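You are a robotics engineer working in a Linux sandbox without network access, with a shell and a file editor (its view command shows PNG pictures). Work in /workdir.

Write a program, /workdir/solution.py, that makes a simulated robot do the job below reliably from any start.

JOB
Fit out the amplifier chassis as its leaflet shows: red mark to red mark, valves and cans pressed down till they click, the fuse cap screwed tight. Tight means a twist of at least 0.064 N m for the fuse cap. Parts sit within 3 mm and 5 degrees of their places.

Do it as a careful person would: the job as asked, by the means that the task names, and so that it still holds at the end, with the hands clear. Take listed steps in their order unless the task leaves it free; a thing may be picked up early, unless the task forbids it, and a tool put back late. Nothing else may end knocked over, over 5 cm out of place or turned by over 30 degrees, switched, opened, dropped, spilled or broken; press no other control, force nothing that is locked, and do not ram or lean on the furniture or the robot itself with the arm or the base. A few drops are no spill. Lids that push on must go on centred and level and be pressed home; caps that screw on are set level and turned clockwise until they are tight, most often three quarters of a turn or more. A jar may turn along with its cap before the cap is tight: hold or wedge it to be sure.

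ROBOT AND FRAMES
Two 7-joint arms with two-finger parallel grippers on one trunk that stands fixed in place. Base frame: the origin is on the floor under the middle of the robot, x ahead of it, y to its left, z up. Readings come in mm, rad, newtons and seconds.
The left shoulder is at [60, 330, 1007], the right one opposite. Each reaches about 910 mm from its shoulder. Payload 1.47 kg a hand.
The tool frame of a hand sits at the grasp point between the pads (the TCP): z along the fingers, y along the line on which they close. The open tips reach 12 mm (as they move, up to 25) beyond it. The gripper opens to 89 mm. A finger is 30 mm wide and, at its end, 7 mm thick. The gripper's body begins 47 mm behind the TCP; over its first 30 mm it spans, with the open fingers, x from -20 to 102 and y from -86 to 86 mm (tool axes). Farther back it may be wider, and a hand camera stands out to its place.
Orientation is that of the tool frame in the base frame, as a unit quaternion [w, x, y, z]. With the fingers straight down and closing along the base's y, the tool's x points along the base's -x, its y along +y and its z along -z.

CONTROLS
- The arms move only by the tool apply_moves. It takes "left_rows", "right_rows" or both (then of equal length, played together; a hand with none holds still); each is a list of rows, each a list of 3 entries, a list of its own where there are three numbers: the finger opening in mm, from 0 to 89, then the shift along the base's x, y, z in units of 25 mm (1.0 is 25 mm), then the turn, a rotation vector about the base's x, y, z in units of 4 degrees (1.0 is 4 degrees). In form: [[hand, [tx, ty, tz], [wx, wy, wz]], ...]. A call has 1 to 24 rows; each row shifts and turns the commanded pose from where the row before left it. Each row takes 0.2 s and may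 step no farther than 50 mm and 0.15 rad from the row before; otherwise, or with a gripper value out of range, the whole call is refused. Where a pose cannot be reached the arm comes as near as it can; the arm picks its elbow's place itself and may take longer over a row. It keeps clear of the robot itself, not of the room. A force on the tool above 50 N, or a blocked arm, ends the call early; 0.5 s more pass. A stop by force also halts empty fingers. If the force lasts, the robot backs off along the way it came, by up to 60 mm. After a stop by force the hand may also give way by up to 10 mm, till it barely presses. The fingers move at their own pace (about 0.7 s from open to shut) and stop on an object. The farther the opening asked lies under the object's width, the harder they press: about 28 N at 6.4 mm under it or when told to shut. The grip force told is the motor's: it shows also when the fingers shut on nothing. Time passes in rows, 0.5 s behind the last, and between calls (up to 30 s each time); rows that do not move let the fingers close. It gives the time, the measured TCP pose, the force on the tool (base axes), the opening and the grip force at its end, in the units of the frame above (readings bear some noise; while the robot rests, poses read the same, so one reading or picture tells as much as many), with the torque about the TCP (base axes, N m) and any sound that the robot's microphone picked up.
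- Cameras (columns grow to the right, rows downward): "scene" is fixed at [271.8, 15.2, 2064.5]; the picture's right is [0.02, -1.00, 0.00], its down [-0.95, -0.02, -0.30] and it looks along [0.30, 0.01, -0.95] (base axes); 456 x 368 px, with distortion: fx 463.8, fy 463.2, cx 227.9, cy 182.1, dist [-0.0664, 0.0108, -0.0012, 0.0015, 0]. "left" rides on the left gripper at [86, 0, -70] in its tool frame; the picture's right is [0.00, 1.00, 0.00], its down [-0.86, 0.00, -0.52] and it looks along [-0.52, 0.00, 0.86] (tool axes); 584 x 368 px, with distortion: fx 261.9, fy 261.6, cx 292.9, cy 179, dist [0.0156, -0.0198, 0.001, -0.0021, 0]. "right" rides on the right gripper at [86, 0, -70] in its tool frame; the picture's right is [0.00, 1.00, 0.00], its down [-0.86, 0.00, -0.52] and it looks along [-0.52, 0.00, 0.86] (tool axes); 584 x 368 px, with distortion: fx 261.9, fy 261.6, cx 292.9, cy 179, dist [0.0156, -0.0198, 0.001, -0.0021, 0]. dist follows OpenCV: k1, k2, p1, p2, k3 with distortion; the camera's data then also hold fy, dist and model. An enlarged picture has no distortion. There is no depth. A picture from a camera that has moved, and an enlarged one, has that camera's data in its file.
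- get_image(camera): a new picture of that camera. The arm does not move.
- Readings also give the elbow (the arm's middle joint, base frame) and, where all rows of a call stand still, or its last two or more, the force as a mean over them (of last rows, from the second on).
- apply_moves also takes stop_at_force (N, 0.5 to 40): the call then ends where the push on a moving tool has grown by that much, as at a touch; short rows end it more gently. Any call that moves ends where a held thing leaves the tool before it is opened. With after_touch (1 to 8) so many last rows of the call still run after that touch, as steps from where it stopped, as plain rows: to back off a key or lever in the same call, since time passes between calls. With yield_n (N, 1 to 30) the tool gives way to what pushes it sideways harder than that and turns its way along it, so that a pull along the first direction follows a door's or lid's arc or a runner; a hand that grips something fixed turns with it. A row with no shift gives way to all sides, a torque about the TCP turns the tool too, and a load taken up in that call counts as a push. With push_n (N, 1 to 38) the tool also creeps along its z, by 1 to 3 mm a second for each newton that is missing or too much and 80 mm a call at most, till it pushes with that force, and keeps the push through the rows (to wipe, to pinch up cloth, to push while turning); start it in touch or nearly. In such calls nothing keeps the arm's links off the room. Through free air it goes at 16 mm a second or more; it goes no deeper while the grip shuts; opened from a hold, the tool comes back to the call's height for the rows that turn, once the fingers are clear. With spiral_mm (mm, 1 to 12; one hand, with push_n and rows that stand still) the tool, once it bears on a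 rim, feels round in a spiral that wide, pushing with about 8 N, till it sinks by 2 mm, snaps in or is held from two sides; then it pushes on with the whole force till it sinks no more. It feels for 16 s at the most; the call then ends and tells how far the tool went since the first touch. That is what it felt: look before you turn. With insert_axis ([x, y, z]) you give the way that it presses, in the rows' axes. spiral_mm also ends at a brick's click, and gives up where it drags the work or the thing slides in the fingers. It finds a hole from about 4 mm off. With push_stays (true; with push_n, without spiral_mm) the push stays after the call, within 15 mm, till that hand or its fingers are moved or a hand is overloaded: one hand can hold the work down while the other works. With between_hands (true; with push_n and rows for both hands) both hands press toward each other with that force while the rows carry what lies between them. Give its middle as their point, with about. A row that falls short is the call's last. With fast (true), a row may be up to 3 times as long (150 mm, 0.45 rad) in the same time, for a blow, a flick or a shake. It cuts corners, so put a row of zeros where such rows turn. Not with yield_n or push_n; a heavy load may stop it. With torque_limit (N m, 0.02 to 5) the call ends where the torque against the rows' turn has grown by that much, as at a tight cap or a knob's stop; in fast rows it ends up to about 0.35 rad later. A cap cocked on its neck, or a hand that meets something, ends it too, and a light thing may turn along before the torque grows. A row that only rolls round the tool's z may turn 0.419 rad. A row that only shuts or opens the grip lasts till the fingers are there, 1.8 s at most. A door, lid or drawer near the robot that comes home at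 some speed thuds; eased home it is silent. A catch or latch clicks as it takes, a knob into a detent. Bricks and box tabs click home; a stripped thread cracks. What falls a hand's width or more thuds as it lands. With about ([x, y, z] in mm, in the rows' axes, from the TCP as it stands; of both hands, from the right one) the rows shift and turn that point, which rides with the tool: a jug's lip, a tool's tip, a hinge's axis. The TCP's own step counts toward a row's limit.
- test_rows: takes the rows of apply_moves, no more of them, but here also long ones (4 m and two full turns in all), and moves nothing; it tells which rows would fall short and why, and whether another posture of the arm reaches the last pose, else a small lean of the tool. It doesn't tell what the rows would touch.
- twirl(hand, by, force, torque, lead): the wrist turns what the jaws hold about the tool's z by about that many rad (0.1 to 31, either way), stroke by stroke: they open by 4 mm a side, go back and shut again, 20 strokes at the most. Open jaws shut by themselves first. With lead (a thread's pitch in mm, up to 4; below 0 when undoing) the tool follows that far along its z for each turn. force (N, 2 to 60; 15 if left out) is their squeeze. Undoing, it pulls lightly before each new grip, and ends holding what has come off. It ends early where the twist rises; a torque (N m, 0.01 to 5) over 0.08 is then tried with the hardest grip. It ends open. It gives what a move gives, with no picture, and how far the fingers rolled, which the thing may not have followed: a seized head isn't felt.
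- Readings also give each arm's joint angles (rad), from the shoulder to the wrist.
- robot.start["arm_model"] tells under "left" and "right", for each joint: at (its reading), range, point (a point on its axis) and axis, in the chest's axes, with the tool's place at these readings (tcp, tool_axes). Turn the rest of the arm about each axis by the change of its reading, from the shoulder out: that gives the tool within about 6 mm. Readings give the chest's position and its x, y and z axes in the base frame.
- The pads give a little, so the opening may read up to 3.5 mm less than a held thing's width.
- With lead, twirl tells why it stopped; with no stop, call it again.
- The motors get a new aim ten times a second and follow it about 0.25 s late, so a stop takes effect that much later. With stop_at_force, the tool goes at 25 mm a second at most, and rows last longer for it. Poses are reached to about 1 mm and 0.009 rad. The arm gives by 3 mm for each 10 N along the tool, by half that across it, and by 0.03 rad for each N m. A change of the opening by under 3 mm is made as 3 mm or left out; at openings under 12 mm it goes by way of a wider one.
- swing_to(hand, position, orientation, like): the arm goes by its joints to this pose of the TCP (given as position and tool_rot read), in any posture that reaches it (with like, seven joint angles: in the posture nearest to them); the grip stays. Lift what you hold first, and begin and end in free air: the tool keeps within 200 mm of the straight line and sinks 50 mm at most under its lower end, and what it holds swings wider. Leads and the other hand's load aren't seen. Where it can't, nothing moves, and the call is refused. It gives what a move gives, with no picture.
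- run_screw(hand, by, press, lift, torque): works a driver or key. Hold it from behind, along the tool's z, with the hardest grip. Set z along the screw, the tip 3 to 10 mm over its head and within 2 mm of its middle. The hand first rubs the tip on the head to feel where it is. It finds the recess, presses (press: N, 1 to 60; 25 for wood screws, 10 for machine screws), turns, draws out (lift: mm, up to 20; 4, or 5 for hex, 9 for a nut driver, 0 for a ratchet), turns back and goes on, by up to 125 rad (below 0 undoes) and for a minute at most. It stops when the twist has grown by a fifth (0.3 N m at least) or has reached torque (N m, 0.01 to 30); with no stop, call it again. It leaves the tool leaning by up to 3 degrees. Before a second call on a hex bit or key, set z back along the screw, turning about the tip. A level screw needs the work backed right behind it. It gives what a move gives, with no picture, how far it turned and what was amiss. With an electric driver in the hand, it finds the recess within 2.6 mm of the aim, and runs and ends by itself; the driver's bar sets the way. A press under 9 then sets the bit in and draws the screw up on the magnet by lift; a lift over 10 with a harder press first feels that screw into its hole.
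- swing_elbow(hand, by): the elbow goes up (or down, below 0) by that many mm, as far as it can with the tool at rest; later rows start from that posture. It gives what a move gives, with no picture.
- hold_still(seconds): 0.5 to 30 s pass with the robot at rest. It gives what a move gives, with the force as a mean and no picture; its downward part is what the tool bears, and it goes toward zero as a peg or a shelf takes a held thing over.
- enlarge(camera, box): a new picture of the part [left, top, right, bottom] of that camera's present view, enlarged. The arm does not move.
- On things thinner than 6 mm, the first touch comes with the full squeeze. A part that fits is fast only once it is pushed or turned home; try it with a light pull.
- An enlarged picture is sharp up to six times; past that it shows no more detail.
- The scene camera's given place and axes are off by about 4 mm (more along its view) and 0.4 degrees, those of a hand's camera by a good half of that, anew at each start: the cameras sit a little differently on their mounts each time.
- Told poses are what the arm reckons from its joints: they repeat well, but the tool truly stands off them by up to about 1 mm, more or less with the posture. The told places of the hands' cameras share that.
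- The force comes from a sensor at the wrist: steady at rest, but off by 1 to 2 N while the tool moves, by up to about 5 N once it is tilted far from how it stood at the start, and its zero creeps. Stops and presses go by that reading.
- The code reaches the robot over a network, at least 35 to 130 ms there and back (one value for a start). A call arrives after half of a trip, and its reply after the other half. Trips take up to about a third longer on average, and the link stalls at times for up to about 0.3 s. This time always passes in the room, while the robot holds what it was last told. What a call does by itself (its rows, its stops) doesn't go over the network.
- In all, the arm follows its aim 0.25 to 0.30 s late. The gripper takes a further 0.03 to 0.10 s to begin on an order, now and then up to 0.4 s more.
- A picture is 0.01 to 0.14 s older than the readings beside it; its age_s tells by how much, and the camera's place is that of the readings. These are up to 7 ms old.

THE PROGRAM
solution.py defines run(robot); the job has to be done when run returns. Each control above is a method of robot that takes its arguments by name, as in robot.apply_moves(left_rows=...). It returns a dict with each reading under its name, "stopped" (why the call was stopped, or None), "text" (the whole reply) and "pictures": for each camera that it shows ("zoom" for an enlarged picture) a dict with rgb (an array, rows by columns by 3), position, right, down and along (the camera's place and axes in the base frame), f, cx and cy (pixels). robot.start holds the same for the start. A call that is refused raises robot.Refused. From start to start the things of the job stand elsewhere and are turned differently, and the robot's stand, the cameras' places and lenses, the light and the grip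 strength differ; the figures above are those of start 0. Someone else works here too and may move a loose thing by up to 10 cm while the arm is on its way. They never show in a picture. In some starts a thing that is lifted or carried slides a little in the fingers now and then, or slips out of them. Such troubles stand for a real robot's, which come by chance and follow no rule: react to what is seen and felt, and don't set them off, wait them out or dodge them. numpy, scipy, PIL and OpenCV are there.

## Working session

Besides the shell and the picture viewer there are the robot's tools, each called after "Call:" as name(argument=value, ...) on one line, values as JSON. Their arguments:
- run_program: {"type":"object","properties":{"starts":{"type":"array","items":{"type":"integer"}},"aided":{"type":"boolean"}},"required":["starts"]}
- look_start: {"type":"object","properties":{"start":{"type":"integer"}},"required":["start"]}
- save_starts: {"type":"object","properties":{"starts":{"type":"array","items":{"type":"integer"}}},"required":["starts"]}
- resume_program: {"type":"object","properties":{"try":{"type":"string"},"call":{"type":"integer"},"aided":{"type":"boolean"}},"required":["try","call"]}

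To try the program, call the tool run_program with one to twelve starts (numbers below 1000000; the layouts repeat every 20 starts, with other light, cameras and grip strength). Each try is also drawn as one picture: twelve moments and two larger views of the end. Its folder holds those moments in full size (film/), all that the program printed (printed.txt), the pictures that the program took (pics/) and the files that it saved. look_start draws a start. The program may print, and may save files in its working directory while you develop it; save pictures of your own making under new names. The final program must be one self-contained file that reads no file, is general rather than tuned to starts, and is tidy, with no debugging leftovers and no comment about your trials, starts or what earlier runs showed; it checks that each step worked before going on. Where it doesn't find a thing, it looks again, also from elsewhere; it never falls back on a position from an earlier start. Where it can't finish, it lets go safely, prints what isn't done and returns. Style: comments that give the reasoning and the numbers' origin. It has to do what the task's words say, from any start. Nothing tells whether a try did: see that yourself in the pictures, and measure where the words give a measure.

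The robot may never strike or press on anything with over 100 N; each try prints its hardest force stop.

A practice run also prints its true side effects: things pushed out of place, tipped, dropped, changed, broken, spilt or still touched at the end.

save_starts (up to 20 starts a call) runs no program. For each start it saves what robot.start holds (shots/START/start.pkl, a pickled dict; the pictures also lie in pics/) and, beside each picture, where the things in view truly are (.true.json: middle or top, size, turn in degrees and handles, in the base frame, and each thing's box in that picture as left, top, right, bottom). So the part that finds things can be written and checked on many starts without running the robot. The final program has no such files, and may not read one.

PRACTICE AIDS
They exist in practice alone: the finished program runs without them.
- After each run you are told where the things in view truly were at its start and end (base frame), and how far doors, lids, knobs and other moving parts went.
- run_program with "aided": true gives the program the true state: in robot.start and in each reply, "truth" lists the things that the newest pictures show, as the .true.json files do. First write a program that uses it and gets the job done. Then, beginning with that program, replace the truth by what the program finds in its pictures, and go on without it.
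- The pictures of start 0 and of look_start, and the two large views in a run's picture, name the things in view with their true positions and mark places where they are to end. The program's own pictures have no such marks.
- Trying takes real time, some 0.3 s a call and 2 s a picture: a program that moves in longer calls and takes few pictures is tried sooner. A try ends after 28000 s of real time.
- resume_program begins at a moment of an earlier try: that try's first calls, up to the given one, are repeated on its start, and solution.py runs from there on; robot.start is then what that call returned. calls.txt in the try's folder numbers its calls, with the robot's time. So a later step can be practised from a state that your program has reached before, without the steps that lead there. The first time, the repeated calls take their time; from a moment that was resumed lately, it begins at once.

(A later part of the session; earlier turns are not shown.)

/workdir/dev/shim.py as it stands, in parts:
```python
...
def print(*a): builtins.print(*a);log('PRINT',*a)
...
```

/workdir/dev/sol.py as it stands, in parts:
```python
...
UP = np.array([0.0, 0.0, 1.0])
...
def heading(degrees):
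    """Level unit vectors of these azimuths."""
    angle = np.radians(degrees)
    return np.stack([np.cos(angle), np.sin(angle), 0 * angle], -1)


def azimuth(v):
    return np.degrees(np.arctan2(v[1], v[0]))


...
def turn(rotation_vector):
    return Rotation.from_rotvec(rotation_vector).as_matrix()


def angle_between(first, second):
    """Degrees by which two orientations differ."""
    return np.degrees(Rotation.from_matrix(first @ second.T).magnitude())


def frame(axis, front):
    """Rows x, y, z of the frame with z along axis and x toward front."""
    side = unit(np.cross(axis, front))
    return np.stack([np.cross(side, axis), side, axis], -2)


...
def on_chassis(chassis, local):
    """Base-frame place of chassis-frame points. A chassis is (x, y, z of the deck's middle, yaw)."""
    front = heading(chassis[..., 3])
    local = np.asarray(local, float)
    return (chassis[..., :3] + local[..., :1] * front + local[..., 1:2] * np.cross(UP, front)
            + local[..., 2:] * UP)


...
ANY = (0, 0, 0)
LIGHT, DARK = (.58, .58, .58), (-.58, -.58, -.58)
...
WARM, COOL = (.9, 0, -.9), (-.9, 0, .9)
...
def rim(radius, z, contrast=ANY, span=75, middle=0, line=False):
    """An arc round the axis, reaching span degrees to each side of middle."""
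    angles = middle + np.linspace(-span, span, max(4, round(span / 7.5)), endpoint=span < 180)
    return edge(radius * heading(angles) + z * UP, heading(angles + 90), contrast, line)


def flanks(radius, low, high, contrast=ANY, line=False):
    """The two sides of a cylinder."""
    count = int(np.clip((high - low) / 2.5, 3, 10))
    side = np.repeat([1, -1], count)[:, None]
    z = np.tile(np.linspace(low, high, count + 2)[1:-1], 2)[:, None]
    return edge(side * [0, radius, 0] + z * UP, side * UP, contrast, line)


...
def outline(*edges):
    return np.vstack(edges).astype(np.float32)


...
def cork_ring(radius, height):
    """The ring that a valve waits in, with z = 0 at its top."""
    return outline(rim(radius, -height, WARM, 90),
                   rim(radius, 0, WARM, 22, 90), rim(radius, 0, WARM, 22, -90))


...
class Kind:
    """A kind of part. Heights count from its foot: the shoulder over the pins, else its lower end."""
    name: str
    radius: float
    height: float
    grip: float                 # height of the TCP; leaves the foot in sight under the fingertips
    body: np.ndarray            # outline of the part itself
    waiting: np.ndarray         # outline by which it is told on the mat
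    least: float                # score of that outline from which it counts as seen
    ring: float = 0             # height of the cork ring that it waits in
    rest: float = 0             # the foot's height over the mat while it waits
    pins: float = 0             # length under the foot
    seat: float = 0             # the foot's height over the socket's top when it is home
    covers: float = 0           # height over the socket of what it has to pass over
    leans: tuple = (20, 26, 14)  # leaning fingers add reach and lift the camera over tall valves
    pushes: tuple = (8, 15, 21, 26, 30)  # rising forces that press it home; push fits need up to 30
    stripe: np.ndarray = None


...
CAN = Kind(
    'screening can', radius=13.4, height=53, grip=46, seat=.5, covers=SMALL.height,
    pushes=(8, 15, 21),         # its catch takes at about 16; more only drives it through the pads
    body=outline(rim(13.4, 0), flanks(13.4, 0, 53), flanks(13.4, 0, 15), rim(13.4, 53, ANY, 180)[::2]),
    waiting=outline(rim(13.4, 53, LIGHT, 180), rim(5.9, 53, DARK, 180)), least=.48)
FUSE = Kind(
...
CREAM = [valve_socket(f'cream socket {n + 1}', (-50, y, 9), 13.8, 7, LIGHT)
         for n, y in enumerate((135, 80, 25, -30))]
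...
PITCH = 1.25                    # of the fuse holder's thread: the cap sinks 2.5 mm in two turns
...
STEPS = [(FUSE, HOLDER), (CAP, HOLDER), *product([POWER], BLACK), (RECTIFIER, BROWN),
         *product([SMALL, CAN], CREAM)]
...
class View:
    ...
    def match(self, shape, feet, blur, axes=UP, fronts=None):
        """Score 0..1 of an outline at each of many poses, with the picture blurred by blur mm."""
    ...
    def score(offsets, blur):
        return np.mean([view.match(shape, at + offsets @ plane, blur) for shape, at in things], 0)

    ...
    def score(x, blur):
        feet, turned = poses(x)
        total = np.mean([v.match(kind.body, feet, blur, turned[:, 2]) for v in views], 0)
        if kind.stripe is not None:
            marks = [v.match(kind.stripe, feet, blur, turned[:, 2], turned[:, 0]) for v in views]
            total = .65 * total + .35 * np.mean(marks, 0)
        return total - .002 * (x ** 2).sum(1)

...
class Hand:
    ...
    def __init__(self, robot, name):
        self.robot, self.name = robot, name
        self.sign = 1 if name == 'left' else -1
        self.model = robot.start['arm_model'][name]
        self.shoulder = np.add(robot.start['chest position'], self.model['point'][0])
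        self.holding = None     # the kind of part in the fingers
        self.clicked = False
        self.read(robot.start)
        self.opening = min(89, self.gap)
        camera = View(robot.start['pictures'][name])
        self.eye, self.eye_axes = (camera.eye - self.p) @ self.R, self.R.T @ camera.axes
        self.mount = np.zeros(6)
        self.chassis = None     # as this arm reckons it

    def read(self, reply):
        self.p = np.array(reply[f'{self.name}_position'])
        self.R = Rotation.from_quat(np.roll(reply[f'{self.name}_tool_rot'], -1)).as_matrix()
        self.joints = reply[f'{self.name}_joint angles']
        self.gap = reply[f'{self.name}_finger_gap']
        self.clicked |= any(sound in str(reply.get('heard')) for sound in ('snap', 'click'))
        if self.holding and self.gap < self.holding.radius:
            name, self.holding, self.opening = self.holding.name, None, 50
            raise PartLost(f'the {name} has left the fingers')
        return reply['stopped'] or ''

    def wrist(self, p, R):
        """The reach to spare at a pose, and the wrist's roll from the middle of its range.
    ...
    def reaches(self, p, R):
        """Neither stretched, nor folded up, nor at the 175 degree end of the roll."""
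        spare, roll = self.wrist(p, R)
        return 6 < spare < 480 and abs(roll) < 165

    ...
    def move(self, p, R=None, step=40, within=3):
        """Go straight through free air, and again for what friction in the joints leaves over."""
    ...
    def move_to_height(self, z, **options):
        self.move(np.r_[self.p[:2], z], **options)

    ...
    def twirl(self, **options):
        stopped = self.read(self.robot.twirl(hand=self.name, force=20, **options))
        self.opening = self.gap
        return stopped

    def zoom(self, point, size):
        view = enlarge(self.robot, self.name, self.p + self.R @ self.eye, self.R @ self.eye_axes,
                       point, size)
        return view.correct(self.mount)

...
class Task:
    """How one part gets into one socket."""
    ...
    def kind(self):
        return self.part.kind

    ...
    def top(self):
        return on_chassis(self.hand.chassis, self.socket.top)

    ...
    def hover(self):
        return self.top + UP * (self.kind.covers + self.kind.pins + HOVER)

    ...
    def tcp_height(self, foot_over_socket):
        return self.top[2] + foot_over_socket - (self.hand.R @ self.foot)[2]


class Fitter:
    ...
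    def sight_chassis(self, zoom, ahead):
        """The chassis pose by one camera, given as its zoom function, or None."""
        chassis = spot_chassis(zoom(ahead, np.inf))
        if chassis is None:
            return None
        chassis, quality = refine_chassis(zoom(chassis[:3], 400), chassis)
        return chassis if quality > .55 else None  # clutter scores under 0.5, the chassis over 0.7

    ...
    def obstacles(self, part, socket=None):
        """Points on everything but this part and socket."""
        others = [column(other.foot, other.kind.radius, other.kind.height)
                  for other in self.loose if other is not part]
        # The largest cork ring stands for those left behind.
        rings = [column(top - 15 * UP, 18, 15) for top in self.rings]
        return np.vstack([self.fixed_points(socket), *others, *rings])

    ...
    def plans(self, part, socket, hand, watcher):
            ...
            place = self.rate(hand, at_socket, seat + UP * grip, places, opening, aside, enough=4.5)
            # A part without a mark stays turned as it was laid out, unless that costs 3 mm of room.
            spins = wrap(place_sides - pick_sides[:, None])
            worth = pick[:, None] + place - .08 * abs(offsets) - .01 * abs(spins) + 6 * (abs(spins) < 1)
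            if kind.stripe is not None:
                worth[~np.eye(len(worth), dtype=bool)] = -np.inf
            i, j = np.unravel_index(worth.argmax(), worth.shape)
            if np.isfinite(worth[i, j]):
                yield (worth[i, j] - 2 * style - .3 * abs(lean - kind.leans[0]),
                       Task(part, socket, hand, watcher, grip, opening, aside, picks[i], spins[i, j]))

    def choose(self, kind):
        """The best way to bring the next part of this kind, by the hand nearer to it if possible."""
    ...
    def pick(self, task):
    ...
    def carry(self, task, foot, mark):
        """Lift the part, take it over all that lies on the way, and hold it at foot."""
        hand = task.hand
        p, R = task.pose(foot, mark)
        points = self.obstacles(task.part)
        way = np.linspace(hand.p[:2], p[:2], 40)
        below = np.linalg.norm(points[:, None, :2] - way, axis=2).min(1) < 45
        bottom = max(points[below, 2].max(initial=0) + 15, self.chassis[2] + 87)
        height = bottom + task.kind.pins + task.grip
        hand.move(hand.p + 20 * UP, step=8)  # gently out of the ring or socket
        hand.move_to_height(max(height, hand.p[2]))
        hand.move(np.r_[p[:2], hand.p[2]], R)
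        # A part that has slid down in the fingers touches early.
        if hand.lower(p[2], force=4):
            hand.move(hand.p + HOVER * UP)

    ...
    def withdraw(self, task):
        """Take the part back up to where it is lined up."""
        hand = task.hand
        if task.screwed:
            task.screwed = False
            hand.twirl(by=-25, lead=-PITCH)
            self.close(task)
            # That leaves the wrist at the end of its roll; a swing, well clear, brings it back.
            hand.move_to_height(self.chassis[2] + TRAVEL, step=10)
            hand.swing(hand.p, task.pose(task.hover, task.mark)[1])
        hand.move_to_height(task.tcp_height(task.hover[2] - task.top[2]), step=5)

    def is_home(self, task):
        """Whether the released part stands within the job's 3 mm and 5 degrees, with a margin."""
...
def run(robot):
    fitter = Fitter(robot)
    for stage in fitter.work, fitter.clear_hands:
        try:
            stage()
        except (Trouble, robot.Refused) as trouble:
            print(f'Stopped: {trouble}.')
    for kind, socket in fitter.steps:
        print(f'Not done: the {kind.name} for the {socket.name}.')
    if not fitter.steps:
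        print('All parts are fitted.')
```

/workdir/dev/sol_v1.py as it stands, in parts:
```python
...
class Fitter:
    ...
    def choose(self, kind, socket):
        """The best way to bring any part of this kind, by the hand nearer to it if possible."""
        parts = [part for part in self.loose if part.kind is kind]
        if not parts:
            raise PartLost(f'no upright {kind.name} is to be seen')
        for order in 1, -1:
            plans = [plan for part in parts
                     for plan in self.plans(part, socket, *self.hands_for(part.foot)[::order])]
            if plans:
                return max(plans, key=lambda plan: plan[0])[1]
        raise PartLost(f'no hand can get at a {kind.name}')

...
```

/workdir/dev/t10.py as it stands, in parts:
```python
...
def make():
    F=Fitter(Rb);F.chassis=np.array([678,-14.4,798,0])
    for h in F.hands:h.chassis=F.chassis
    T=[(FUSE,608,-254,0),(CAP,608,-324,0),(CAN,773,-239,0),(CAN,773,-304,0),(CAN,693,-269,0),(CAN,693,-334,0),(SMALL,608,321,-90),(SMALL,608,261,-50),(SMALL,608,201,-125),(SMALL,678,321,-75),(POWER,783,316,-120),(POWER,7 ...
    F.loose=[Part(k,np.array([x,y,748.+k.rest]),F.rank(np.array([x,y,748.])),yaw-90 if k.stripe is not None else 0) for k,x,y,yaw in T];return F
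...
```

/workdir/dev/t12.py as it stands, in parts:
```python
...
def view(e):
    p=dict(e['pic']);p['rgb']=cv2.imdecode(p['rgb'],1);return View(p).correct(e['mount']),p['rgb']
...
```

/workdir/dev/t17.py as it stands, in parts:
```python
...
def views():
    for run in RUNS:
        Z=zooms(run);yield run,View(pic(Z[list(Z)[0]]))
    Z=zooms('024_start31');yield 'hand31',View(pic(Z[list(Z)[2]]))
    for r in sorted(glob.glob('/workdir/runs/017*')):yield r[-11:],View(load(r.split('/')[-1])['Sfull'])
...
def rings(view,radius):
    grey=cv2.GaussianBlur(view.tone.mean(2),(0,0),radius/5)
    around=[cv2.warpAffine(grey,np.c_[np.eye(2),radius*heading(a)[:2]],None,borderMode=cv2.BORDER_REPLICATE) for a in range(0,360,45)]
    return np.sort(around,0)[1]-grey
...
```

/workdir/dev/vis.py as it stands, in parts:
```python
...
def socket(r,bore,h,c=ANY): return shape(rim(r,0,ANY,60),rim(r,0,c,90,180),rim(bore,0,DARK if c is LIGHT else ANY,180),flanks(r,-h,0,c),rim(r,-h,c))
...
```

View /workdir/runs/029_start23/film.png

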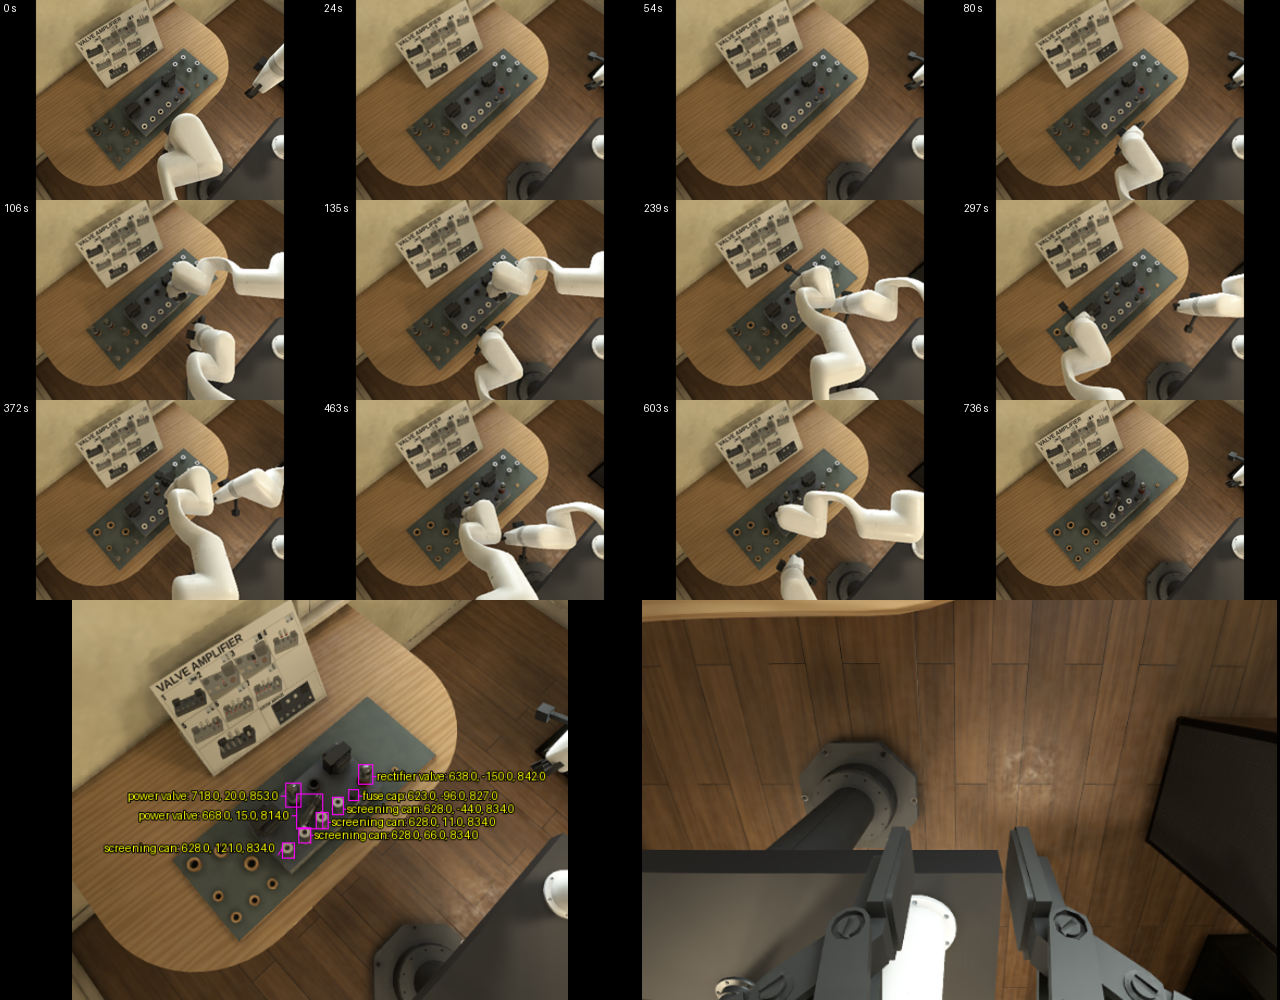

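```bash
cd /workdir/dev; python - <<'E'
s=open('sol.py').read()
def rep(a,b,n=1):
    global s
    assert s.count(a)==n,(a,s.count(a));s=s.replace(a,b)
rep('''        self.clicked = False
        self.read(robot.start)
''','''        self.clicked = False    # whether a catch was heard to take
        self.popped = False     # whether one was heard to let go
        self.read(robot.start)
''')
rep('''        self.clicked |= any(sound in str(reply.get('heard')) for sound in ('snap', 'click'))
''','''        heard = str(reply.get('heard'))
        self.clicked |= 'snap' in heard or 'click' in heard
        self.popped |= 'pop' in heard
''')
rep('''        """Take the part back up to where it is lined up."""
        hand = task.hand
''','''        """Take the part back up to where it is lined up."""
        hand, popped = task.hand, task.hand.popped
''')
rep('''        hand.move_to_height(task.tcp_height(task.hover[2] - task.top[2]), step=5)
''','''        hand.move_to_height(task.tcp_height(task.hover[2] - task.top[2]), step=5)
        hand.popped = popped  # this catch was meant to let go
''')
rep('''    if not fitter.steps:
        print('All parts are fitted.')
''','''    if any(hand.popped for hand in fitter.hands):
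        print('Not done: a fitted part was heard to come loose.')
    elif not fitter.steps:
        print('All parts are fitted.')
''')
rep('''        bottom = max(points[below, 2].max(initial=0) + 15, self.chassis[2] + 87)
        height = bottom + task.kind.pins + task.grip
        hand.move(hand.p + 20 * UP, step=8)  # gently out of the ring or socket
''','''        # The part may slide by the 30 mm that the pads cover; the arm's reach may allow only less room.
        # It goes at least so high that the fingertips clear a fitted power valve beside the way.
        for room in 30, 25, 20, 15:
            bottom = max(points[below, 2].max(initial=0) + room, self.chassis[2] + 87)
            height = bottom + task.kind.pins + task.grip
            if hand.reaches(np.r_[way[0], height], hand.R) and hand.reaches(np.r_[way[-1], height], R):
                break
        hand.move(hand.p + 20 * UP, step=8)  # gently out of the ring or socket
''')
open('sol.py','w').write(s)
E
awk 'length>104{print FILENAME": "FNR": "length}' sol.py; python -m pyflakes sol.py 2>&1 | head; python -m pycodestyle --max-line-length=106 sol.py 2>&1 | head
cat > t23.py <<'E'
from t10 import *
def show2(F,t):
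    h=t.hand;g=t.part.foot+UP*t.grip+t.aside*t.pick[:,0];R2=turn(UP*np.radians(t.spin))@t.pick;q=t.top+t.aside*R2[:,0]
    P=F.obstacles(t.part);way=np.linspace(g[:2],q[:2],40);b=np.linalg.norm(P[:,None,:2]-way,axis=2).min(1)<45
    for room in 30,25,20,15:
        H=max(P[b,2].max()+room,885)+t.kind.pins+t.grip
        if h.reaches(np.r_[way[0],H],t.pick) and h.reaches(np.r_[way[-1],H],R2):break
    return '%-16s %s room %d H %.0f spare %.0f %.0f'%(t.kind.name,t.part.foot[:2],room,H-798,h.wrist(np.r_[way[0],H],t.pick)[0],h.wrist(np.r_[way[-1],H],R2)[0])
F=make()
for k,s in STEPS:
    if k is CAN and s is CREAM[0]:
        p=min(F.loose,key=lambda p:p.rank);f0=p.foot
        for xy in (783.7,-190.6),(788,-190),(796,-185),(808,-185),(790,-160),(800,-150),(830,-200),(850,-260),(870,-240):
            p.foot=np.array([*xy,748.]);t=F.choose(k);print('   ',show2(F,t),t.socket.name,'side %.0f spin %.0f grip %.0f aside %.0f'%(azimuth(t.pick[:,0]),t.spin,t.grip,t.aside))
        p.foot=f0
    t=F.choose(k);print(show2(F,t));F.steps.remove((k,t.socket));F.loose.remove(t.part);k.ring and F.rings.append(t.part.foot+UP*(k.ring-k.rest))
E
python t23.py
```

```text
sol.py: 582: 106
sol.py: 857: 108
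sol.py: 883: 105
sol.py: 919: 107
sol.py: 935: 107
sol.py: 1136: 106
sol.py: 1209: 105
python3.13: No module named pyflakes
python3.13: No module named pycodestyle
fuse             [ 608. -254.] room 30 H 130 spare 143 90
fuse cap         [ 608. -324.] room 30 H 120 spare 151 93
power valve      [763. 241.] room 30 H 169 spare 69 24
power valve      [783. 316.] room 30 H 169 spare 24 54
rectifier valve  [683. 206.] room 30 H 199 spare 155 46
small valve      [678. 321.] room 30 H 140 spare 153 76
small valve      [608. 201.] room 30 H 137 spare 214 124
small valve      [608. 261.] room 30 H 137 spare 191 145
small valve      [608. 321.] room 30 H 137 spare 212 135
    screening can    [ 783.7 -190.6] room 15 H 179 spare 8 4 cream socket 1 side -9 spin 0 grip 58 aside 5
    screening can    [ 788. -190.] room 15 H 173 spare 5 6 cream socket 1 side -9 spin 0 grip 52 aside 5
    screening can    [ 796. -185.] room 15 H 173 spare 4 15 cream socket 1 side -1 spin 0 grip 52 aside 0
    screening can    [ 808. -185.] room 30 H 194 spare 10 24 cream socket 1 side -5 spin 0 grip 58 aside 0
    screening can    [ 790. -160.] room 15 H 179 spare 2 13 cream socket 1 side -1 spin 0 grip 58 aside 0
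    screening can    [ 800. -150.] room 30 H 194 spare 11 28 cream socket 1 side -1 spin 0 grip 58 aside 0
    screening can    [ 830. -200.] room 30 H 188 spare 16 38 cream socket 1 side -9 spin 0 grip 52 aside 0
    screening can    [ 850. -260.] room 30 H 182 spare 10 46 cream socket 1 side -5 spin 0 grip 46 aside 0
    screening can    [ 773. -304.] room 30 H 182 spare 61 58 cream socket 2 side -10 spin 0 grip 46 aside 0
screening can    [ 773. -239.] room 30 H 182 spare 48 52
screening can    [ 773. -304.] room 30 H 182 spare 38 14
screening can    [ 693. -269.] room 30 H 160 spare 114 55
screening can    [ 693. -334.] room 30 H 160 spare 123 86
```

```bash
cd /workdir/dev; python - <<'E'
s=open('sol.py').read()
def rep(a,b,n=1):
    global s
    assert s.count(a)==n,(a,s.count(a));s=s.replace(a,b)
rep('''    leans: tuple = (20, 26, 14)  # leaning fingers add reach and lift the camera over tall valves
''','''    leans: tuple = (20, 26, 14, 33)      # leaning adds reach and lifts the camera over tall valves
''')
open('sol.py','w').write(s)
E
awk 'length>100{print FNR": "length": "$0}' sol.py; python t23.py
```

```text
83: 101:     """Base-frame place of chassis-frame points. A chassis is (x, y, z of the deck's middle, yaw)."""
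162: 102:     """A kind of part. Heights count from its foot: the shoulder over the pins, else its lower end."""
188: 101:     'rectifier valve', radius=15, height=70, grip=52, ring=15, rest=15, pins=11, stripe=stripe(15.3),
196: 101:     waiting=outline(cork_ring(13, 10), rim(10.2, 0, COOL, 60), rim(8.7, 30.3, LIGHT, 45, line=True)),
201: 103:     body=outline(rim(13.4, 0), flanks(13.4, 0, 53), flanks(13.4, 0, 15), rim(13.4, 53, ANY, 180)[::2]),
207: 102:     waiting=outline(rim(9, 0, WARM, 90), rim(9, 12, WARM, 90, 180), rim(3.2, 12, COOL, 90)), least=.3)
288: 104:         frames = frame(np.broadcast_to(axes, feet.shape), self.eye - feet if fronts is None else fronts)
346: 101:     """Where a thing stands on the level of foot, and its score; that level is known only roughly."""
394: 104:     """A hand camera's mounting error and the chassis pose, from the sockets in views from all round."""
455: 101: # ----------------------------------------------------------------------------------------- the robot
557: 101:         count = int(max(np.linalg.norm(p - self.p) / step, np.linalg.norm([*tilt, roll]) / .135)) + 1
582: 106:         """Lower a close fit to end, feeling round if it lands on the rim; tells whether it got inside."""
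620: 101:         jacobian = np.array([[*np.cross(axis, tcp - point) / 1000, *axis] for point, axis in joints])
675: 101: TRAVEL = 162    # TCP over the deck in transfers: the fingertips pass 30 mm over a fitted power valve
781: 102:         chassis = self.scene_chassis = self.sight_chassis(self.scene_zoom, self.scene.eye - 1000 * UP)
841: 103:                 # Clutter scores up to 1.3 times a kind's least; what may be clutter is seen from near.
850: 103:             old, new = ([part for part in parts if part.kind is kind] for parts in (known, self.loose))
857: 108:         """Like parts wait in rows that run as the sockets do, row after row clockwise round the chassis."""
862: 101:         """(Score over the kind's least, part) for all that may be one of these kinds, best first."""
864: 103:         grid = (np.indices((count, count, 1)).transpose(1, 2, 3, 0)[:, :, 0] - [39.5, 39.5, 0]) * pitch
883: 105:         """Walk round a part until it is in plain view, a valve with its stripe; tells whether it was."""
899: 101:                     # The rectifier's brown base is redder than its cork ring, a black base less red.
903: 104:                 scores = view.match(kind.stripe, np.tile(seen, (len(sides), 1)), .5, UP, heading(sides))
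919: 107:                    for kind, socket in STEPS if (kind, socket) not in self.steps and socket is not without]
931: 104:         """Worth of each orientation at grasp, from its clearance (up to enough) and its spare reach."""
935: 107:         possible = [all(hand.reaches(p + aside * R[:, 0], R) for p in (high, grasp)) for R in orientations]
951: 102:         # In a tight spot the fingers open less wide, take less of the part's length, and at last take
952: 104:         # it off the middle of the 30 mm pads; but not the cap, which has to turn about the tool's axis.
966: 104:             worth = pick[:, None] + place - .08 * abs(offsets) - .01 * abs(spins) + 6 * (abs(spins) < 1)
972: 102:                        Task(part, socket, hand, watcher, grip, opening, aside, picks[i], spins[i, j]))
975: 101:         """The best way to bring the next part of this kind, by the hand nearer to it if possible."""
976: 102:         parts = sorted((part for part in self.loose if part.kind is kind), key=lambda part: part.rank)
979: 101:         # A can clicks on its own socket only. So like parts are dealt out in the order in which they
982: 104:                  for sockets in permutations(socket for wanted, socket in self.steps if wanted is kind)]
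1014: 104:         """Bring the part's place up to date with the hand's own camera; gives the TCP's place on it."""
1058: 104:         # The part may slide by the 30 mm that the pads cover; the arm's reach may allow only less room.
1063: 103:             if hand.reaches(np.r_[way[0], height], hand.R) and hand.reaches(np.r_[way[-1], height], R):
1082: 103:         return hand.zoom(on_chassis(hand.chassis, task.socket.top) + UP * (20 + tall), 85 + 1.2 * tall)
1117: 103:         """Hold the part upright over the socket, mark to mark; a large correction is measured anew."""
1136: 106:             # It slips 3.5 mm over the holder before its thread takes; half of that tells it from the rim.
1161: 103:         if not any('rose to the torque' in hand.twirl(by=25, torque=.1, lead=PITCH) for _ in range(2)):
1209: 105:         return quality > .25 and np.linalg.norm(foot - home) < 2.2 and angle_between(axes, upright) < 4.2
fuse             [ 608. -254.] room 30 H 130 spare 143 90
fuse cap         [ 608. -324.] room 30 H 120 spare 151 93
power valve      [763. 241.] room 30 H 169 spare 69 24
power valve      [783. 316.] room 30 H 169 spare 24 54
rectifier valve  [683. 206.] room 30 H 199 spare 183 73
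small valve      [678. 321.] room 30 H 140 spare 153 76
small valve      [608. 201.] room 30 H 137 spare 214 124
small valve      [608. 261.] room 30 H 137 spare 191 145
small valve      [608. 321.] room 30 H 137 spare 212 135
    screening can    [ 783.7 -190.6] room 15 H 179 spare 8 4 cream socket 1 side -9 spin 0 grip 58 aside 5
    screening can    [ 788. -190.] room 15 H 173 spare 5 6 cream socket 1 side -9 spin 0 grip 52 aside 5
    screening can    [ 796. -185.] room 15 H 173 spare 4 15 cream socket 1 side -1 spin 0 grip 52 aside 0
    screening can    [ 808. -185.] room 30 H 194 spare 10 24 cream socket 1 side -5 spin 0 grip 58 aside 0
    screening can    [ 790. -160.] room 15 H 179 spare 2 13 cream socket 1 side -1 spin 0 grip 58 aside 0
    screening can    [ 800. -150.] room 30 H 194 spare 11 28 cream socket 1 side -1 spin 0 grip 58 aside 0
    screening can    [ 830. -200.] room 30 H 188 spare 16 38 cream socket 1 side -9 spin 0 grip 52 aside 0
    screening can    [ 850. -260.] room 30 H 182 spare 34 58 cream socket 1 side -9 spin 0 grip 46 aside 0
    screening can    [ 870. -240.] room 30 H 182 spare 14 65 cream socket 1 side -5 spin 0 grip 46 aside 0
screening can    [ 773. -239.] room 30 H 182 spare 48 52
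screening can    [ 773. -304.] room 30 H 182 spare 38 14
screening can    [ 693. -269.] room 30 H 160 spare 114 55
screening can    [ 693. -334.] room 30 H 160 spare 123 86
```

```bash
cd /workdir/dev; python - <<'E'
s=open('sol.py').read()
def rep(a,b,n=1):
    global s
    assert s.count(a)==n,(a,s.count(a));s=s.replace(a,b)
rep('''    leans: tuple = (20, 26, 14, 33)      # leaning adds reach and lifts the camera over tall valves
''','''    leans: tuple = (20, 26, 14)  # leaning fingers add reach and lift the camera over tall valves
''')
rep('''    pushes=(8, 15, 21),         # its catch takes at about 16; more only drives it through the pads
    body=outline(rim(13.4, 0), flanks(13.4, 0, 53), flanks(13.4, 0, 15), rim(13.4, 53, ANY, 180)[::2]),
''','''    leans=(20, 26, 14, 33),     # with no ring to keep it, it may stand at the edge of reach
    pushes=(8, 15, 21),         # its catch takes at about 16; more only drives it through the pads
    body=outline(rim(13.4, 0), flanks(13.4, 0, 53), flanks(13.4, 0, 15),
                 rim(13.4, 53, ANY, 180)[::2]),
''')
rep('"""Base-frame place of chassis-frame points. A chassis is (x, y, z of the deck\'s middle, yaw)."""','"""Base-frame place of chassis-frame points; chassis is (x, y, z of the deck\'s middle, yaw)."""')
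rep('"""A kind of part. Heights count from its foot: the shoulder over the pins, else its lower end."""','"""A kind of part. Heights count from its foot: the shoulder over the pins, or its lower end."""')
rep('''    'rectifier valve', radius=15, height=70, grip=52, ring=15, rest=15, pins=11, stripe=stripe(15.3),
''','''    'rectifier valve', radius=15, height=70, grip=52, ring=15, rest=15, pins=11,
    stripe=stripe(15.3),
''')
rep('''    waiting=outline(cork_ring(13, 10), rim(10.2, 0, COOL, 60), rim(8.7, 30.3, LIGHT, 45, line=True)),
    least=.25)''','''    waiting=outline(cork_ring(13, 10), rim(10.2, 0, COOL, 60),
                    rim(8.7, 30.3, LIGHT, 45, line=True)), least=.25)''')
rep('rim(3.2, 12, COOL, 90)), least=.3)','rim(3.2, 12, COOL, 90)),\n    least=.3)')
rep('''        frames = frame(np.broadcast_to(axes, feet.shape), self.eye - feet if fronts is None else fronts)
        frames = (frames @ self.axes).astype(np.float32)
''','''        fronts = self.eye - feet if fronts is None else fronts
        frames = (frame(np.broadcast_to(axes, feet.shape), fronts) @ self.axes).astype(np.float32)
''')
rep('"""Where a thing stands on the level of foot, and its score; that level is known only roughly."""','"""Where a thing stands near foot, on the same level, and its score."""')
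rep('"""A hand camera\'s mounting error and the chassis pose, from the sockets in views from all round."""','"""A hand camera\'s mounting error and the chassis pose, from the sockets in several views."""')
rep('# ----------------------------------------------------------------------------------------- the robot','# --------------------------------------------------------------------------------------- the robot')
rep('''        count = int(max(np.linalg.norm(p - self.p) / step, np.linalg.norm([*tilt, roll]) / .135)) + 1
''','''        angle = np.linalg.norm([*tilt, roll])
        count = int(max(np.linalg.norm(p - self.p) / step, angle / .135)) + 1  # 0.15 rad is allowed
''')
rep('"""Lower a close fit to end, feeling round if it lands on the rim; tells whether it got inside."""','"""Lower a close fit to end, feeling round if it meets the rim; tells whether it got in."""')
rep('''        jacobian = np.array([[*np.cross(axis, tcp - point) / 1000, *axis] for point, axis in joints])
''','''        jacobian = np.array([[*np.cross(axis, tcp - point) / 1000, *axis]
                             for point, axis in joints])
''')
rep('# TCP over the deck in transfers: the fingertips pass 30 mm over a fitted power valve','# TCP over the deck in transfers: the fingertips pass 30 mm over the tallest valve')
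rep('''        chassis = self.scene_chassis = self.sight_chassis(self.scene_zoom, self.scene.eye - 1000 * UP)
''','''        self.scene_chassis = self.sight_chassis(self.scene_zoom, self.scene.eye - 1000 * UP)
        chassis = self.scene_chassis
''')
rep("# Clutter scores up to 1.3 times a kind's least; what may be clutter is seen from near.","# Clutter scores up to 1.3 times a kind's least; what is in doubt is seen from near.")
rep('''            old, new = ([part for part in parts if part.kind is kind] for parts in (known, self.loose))
''','''            old = [part for part in known if part.kind is kind]
            new = [part for part in self.loose if part.kind is kind]
''')
rep('"""Like parts wait in rows that run as the sockets do, row after row clockwise round the chassis."""','"""Like parts wait in rows that run as the sockets do, clockwise round the chassis."""')
rep('"""(Score over the kind\'s least, part) for all that may be one of these kinds, best first."""','"""(Score over the kind\'s least, part) for all that may be of these kinds, best first."""')
rep('''        grid = (np.indices((count, count, 1)).transpose(1, 2, 3, 0)[:, :, 0] - [39.5, 39.5, 0]) * pitch
''','''        ticks = (np.arange(count) - (count - 1) / 2) * pitch
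        grid = np.array(list(product(ticks, ticks, [0]))).reshape(count, count, 3)
''')
rep('"""Walk round a part until it is in plain view, a valve with its stripe; tells whether it was."""','"""Go round a part till it is in plain view, a valve with its stripe; tells if it was."""')
rep("# The rectifier's brown base is redder than its cork ring, a black base less red.","# The rectifier's brown base is redder than its cork ring, a black one less red.")
rep('''                scores = view.match(kind.stripe, np.tile(seen, (len(sides), 1)), .5, UP, heading(sides))
''','''                feet = np.tile(seen, (len(sides), 1))
                scores = view.match(kind.stripe, feet, .5, UP, heading(sides))
''')
rep('''                   for kind, socket in STEPS if (kind, socket) not in self.steps and socket is not without]
''','''                   for kind, socket in STEPS
                   if (kind, socket) not in self.steps and socket is not without]
''')
rep('"""Worth of each orientation at grasp, from its clearance (up to enough) and its spare reach."""','"""Worth of each orientation at grasp, by its clearance (up to enough) and spare reach."""')
rep('''        possible = [all(hand.reaches(p + aside * R[:, 0], R) for p in (high, grasp)) for R in orientations]
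''','''        possible = [all(hand.reaches(p + aside * R[:, 0], R) for p in (high, grasp))
                    for R in orientations]
''')
rep('''        # In a tight spot the fingers open less wide, take less of the part's length, and at last take
        # it off the middle of the 30 mm pads; but not the cap, which has to turn about the tool's axis.
''','''        # In a tight spot the fingers open less wide, take less of the part's length, and at last
        # take it off the middle of the 30 mm pads; not the cap, which turns about the tool's axis.
''')
rep('''            worth = pick[:, None] + place - .08 * abs(offsets) - .01 * abs(spins) + 6 * (abs(spins) < 1)
''','''            worth = (pick[:, None] + place - .08 * abs(offsets)
                     - .01 * abs(spins) + 6 * (abs(spins) < 1))
''')
rep('''                yield (worth[i, j] - 2 * style - .3 * abs(lean - kind.leans[0]),
                       Task(part, socket, hand, watcher, grip, opening, aside, picks[i], spins[i, j]))
''','''                task = Task(part, socket, hand, watcher, grip, opening, aside, picks[i], spins[i, j])
                yield worth[i, j] - 2 * style - .3 * abs(lean - kind.leans[0]), task
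'''.replace("aside, picks[i], spins[i, j])","aside,\n                            picks[i], spins[i, j])"))
rep('"""The best way to bring the next part of this kind, by the hand nearer to it if possible."""','"""The best way to bring the next part of this kind, by the nearer hand if possible."""')
rep('''        parts = sorted((part for part in self.loose if part.kind is kind), key=lambda part: part.rank)
''','''        parts = [part for part in self.loose if part.kind is kind]
        parts.sort(key=lambda part: part.rank)
''')
rep('''        # A can clicks on its own socket only. So like parts are dealt out in the order in which they
        # were laid out, or in the next order that no missing click speaks against.
        deals = [list(zip(parts, sockets))
                 for sockets in permutations(socket for wanted, socket in self.steps if wanted is kind)]
''','''        # A can clicks on its own socket only. So like parts are dealt out in the order in which
        # they were laid out, or in the next order that no missing click speaks against.
        sockets = [socket for wanted, socket in self.steps if wanted is kind]
        deals = [list(zip(parts, order)) for order in permutations(sockets)]
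''')
rep('"""Bring the part\'s place up to date with the hand\'s own camera; gives the TCP\'s place on it."""','"""Locate the part anew with the hand\'s own camera; gives where the TCP is to take it."""')
rep('''        # The part may slide by the 30 mm that the pads cover; the arm's reach may allow only less room.
        # It goes at least so high that the fingertips clear a fitted power valve beside the way.
''','''        # The part may slide by the 30 mm that the pads cover; the arm's reach may allow less room.
        # It goes at least so high that the fingertips clear the tallest valve beside the way.
''')
rep('''            if hand.reaches(np.r_[way[0], height], hand.R) and hand.reaches(np.r_[way[-1], height], R):
''','''            ends = (np.r_[way[0], height], hand.R), (np.r_[way[-1], height], R)
            if all(hand.reaches(*end) for end in ends):
''')
rep('''        return hand.zoom(on_chassis(hand.chassis, task.socket.top) + UP * (20 + tall), 85 + 1.2 * tall)
''','''        top = on_chassis(hand.chassis, task.socket.top)
        return hand.zoom(top + UP * (20 + tall), 85 + 1.2 * tall)
''')
rep('"""Hold the part upright over the socket, mark to mark; a large correction is measured anew."""','"""Hold the part upright over the socket, mark to mark; a large correction is checked."""')
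rep('# It slips 3.5 mm over the holder before its thread takes; half of that tells it from the rim.','# It slips 3.5 mm over the holder before its thread takes; half of that is past the rim.')
rep('''        if not any('rose to the torque' in hand.twirl(by=25, torque=.1, lead=PITCH) for _ in range(2)):
''','''        stops = (hand.twirl(by=25, torque=.1, lead=PITCH) for _ in range(2))
        if not any('rose to the torque' in stop for stop in stops):
''')
rep('''        return quality > .25 and np.linalg.norm(foot - home) < 2.2 and angle_between(axes, upright) < 4.2
''','''        return (quality > .25 and np.linalg.norm(foot - home) < 2.2
                and angle_between(axes, upright) < 4.2)
''')
open('sol.py','w').write(s)
import ast,re
t=ast.parse(s)
names=[n.id for n in ast.walk(t) if isinstance(n,ast.Name)]+[n.attr for n in ast.walk(t) if isinstance(n,ast.Attribute)]
for n in ast.walk(t):
    if isinstance(n,(ast.FunctionDef,ast.ClassDef)) and n.name not in names and not n.name.startswith('__'):print('unused',n.name)
    if isinstance(n,ast.alias) and (n.asname or n.name) not in names:print('unused import',n.name)
for n in t.body:
    if isinstance(n,ast.Assign):
        for x in ast.walk(n.targets[0]):
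            if isinstance(x,ast.Name) and names.count(x.id)<2:print('unused',x.id)
E
awk 'length>100{print FNR": "length": "$0}' sol.py; python t10.py | sed -n 3,15p; grep -n -i "start\b\|trial\|run [0-9]\|earlier" sol.py | grep "#\|\"\"\""; cp sol.py ../solution.py
```

```text
unused run
fuse             r [ 608. -254.] fuse holder     side  -26> -26 lean 0 grip 43 open 22 aside 0 clear 33.0 17.3 spare 132 79 1.0s
fuse cap         r [ 608. -324.] fuse holder     side  -26> -26 lean 0 grip 33 open 38 aside 0 clear 20.1 13.6 spare 136 79 0.4s
power valve      l [763. 241.] black socket 2  side   33>   8 lean 26 grip 67 open 48 aside 0 clear 23.2 10.6 spare 71 25 1.5s
power valve      l [783. 316.] black socket 1  side  -53> -23 lean 20 grip 67 open 48 aside 0 clear 52.7 6.8 spare 26 56 1.2s
rectifier valve  l [683. 206.] brown socket    side   -1> -46 lean 26 grip 52 open 40 aside 0 clear 5.0 9.0 spare 167 56 1.5s
small valve      l [678. 321.] cream socket 4  side   31>  16 lean 20 grip 42 open 37 aside 0 clear 26.9 7.0 spare 147 70 1.8s
small valve      l [608. 201.] cream socket 3  side  -35>  -0 lean 20 grip 42 open 37 aside 0 clear 7.2 6.5 spare 205 117 2.2s
small valve      l [608. 261.] cream socket 2  side   48>   8 lean 20 grip 42 open 37 aside 0 clear 16.1 4.5 spare 182 138 1.7s
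small valve      l [608. 321.] cream socket 1  side   39>  39 lean 20 grip 42 open 37 aside 0 clear 24.7 6.2 spare 204 127 1.2s
screening can    r [ 773. -239.] cream socket 1  side   35>  35 lean 20 grip 46 open 43 aside 0 clear 7.2 5.2 spare 54 58 3.3s
screening can    r [ 773. -304.] cream socket 2  side  -42> -42 lean 20 grip 46 open 43 aside 0 clear 18.7 4.9 spare 44 20 2.2s
screening can    r [ 693. -269.] cream socket 3  side  -42> -42 lean 20 grip 46 open 43 aside 0 clear 15.0 5.1 spare 113 54 3.9s
screening can    r [ 693. -334.] cream socket 4  side  -42> -42 lean 20 grip 46 open 43 aside 0 clear 89.8 4.9 spare 123 85 2.2s
```

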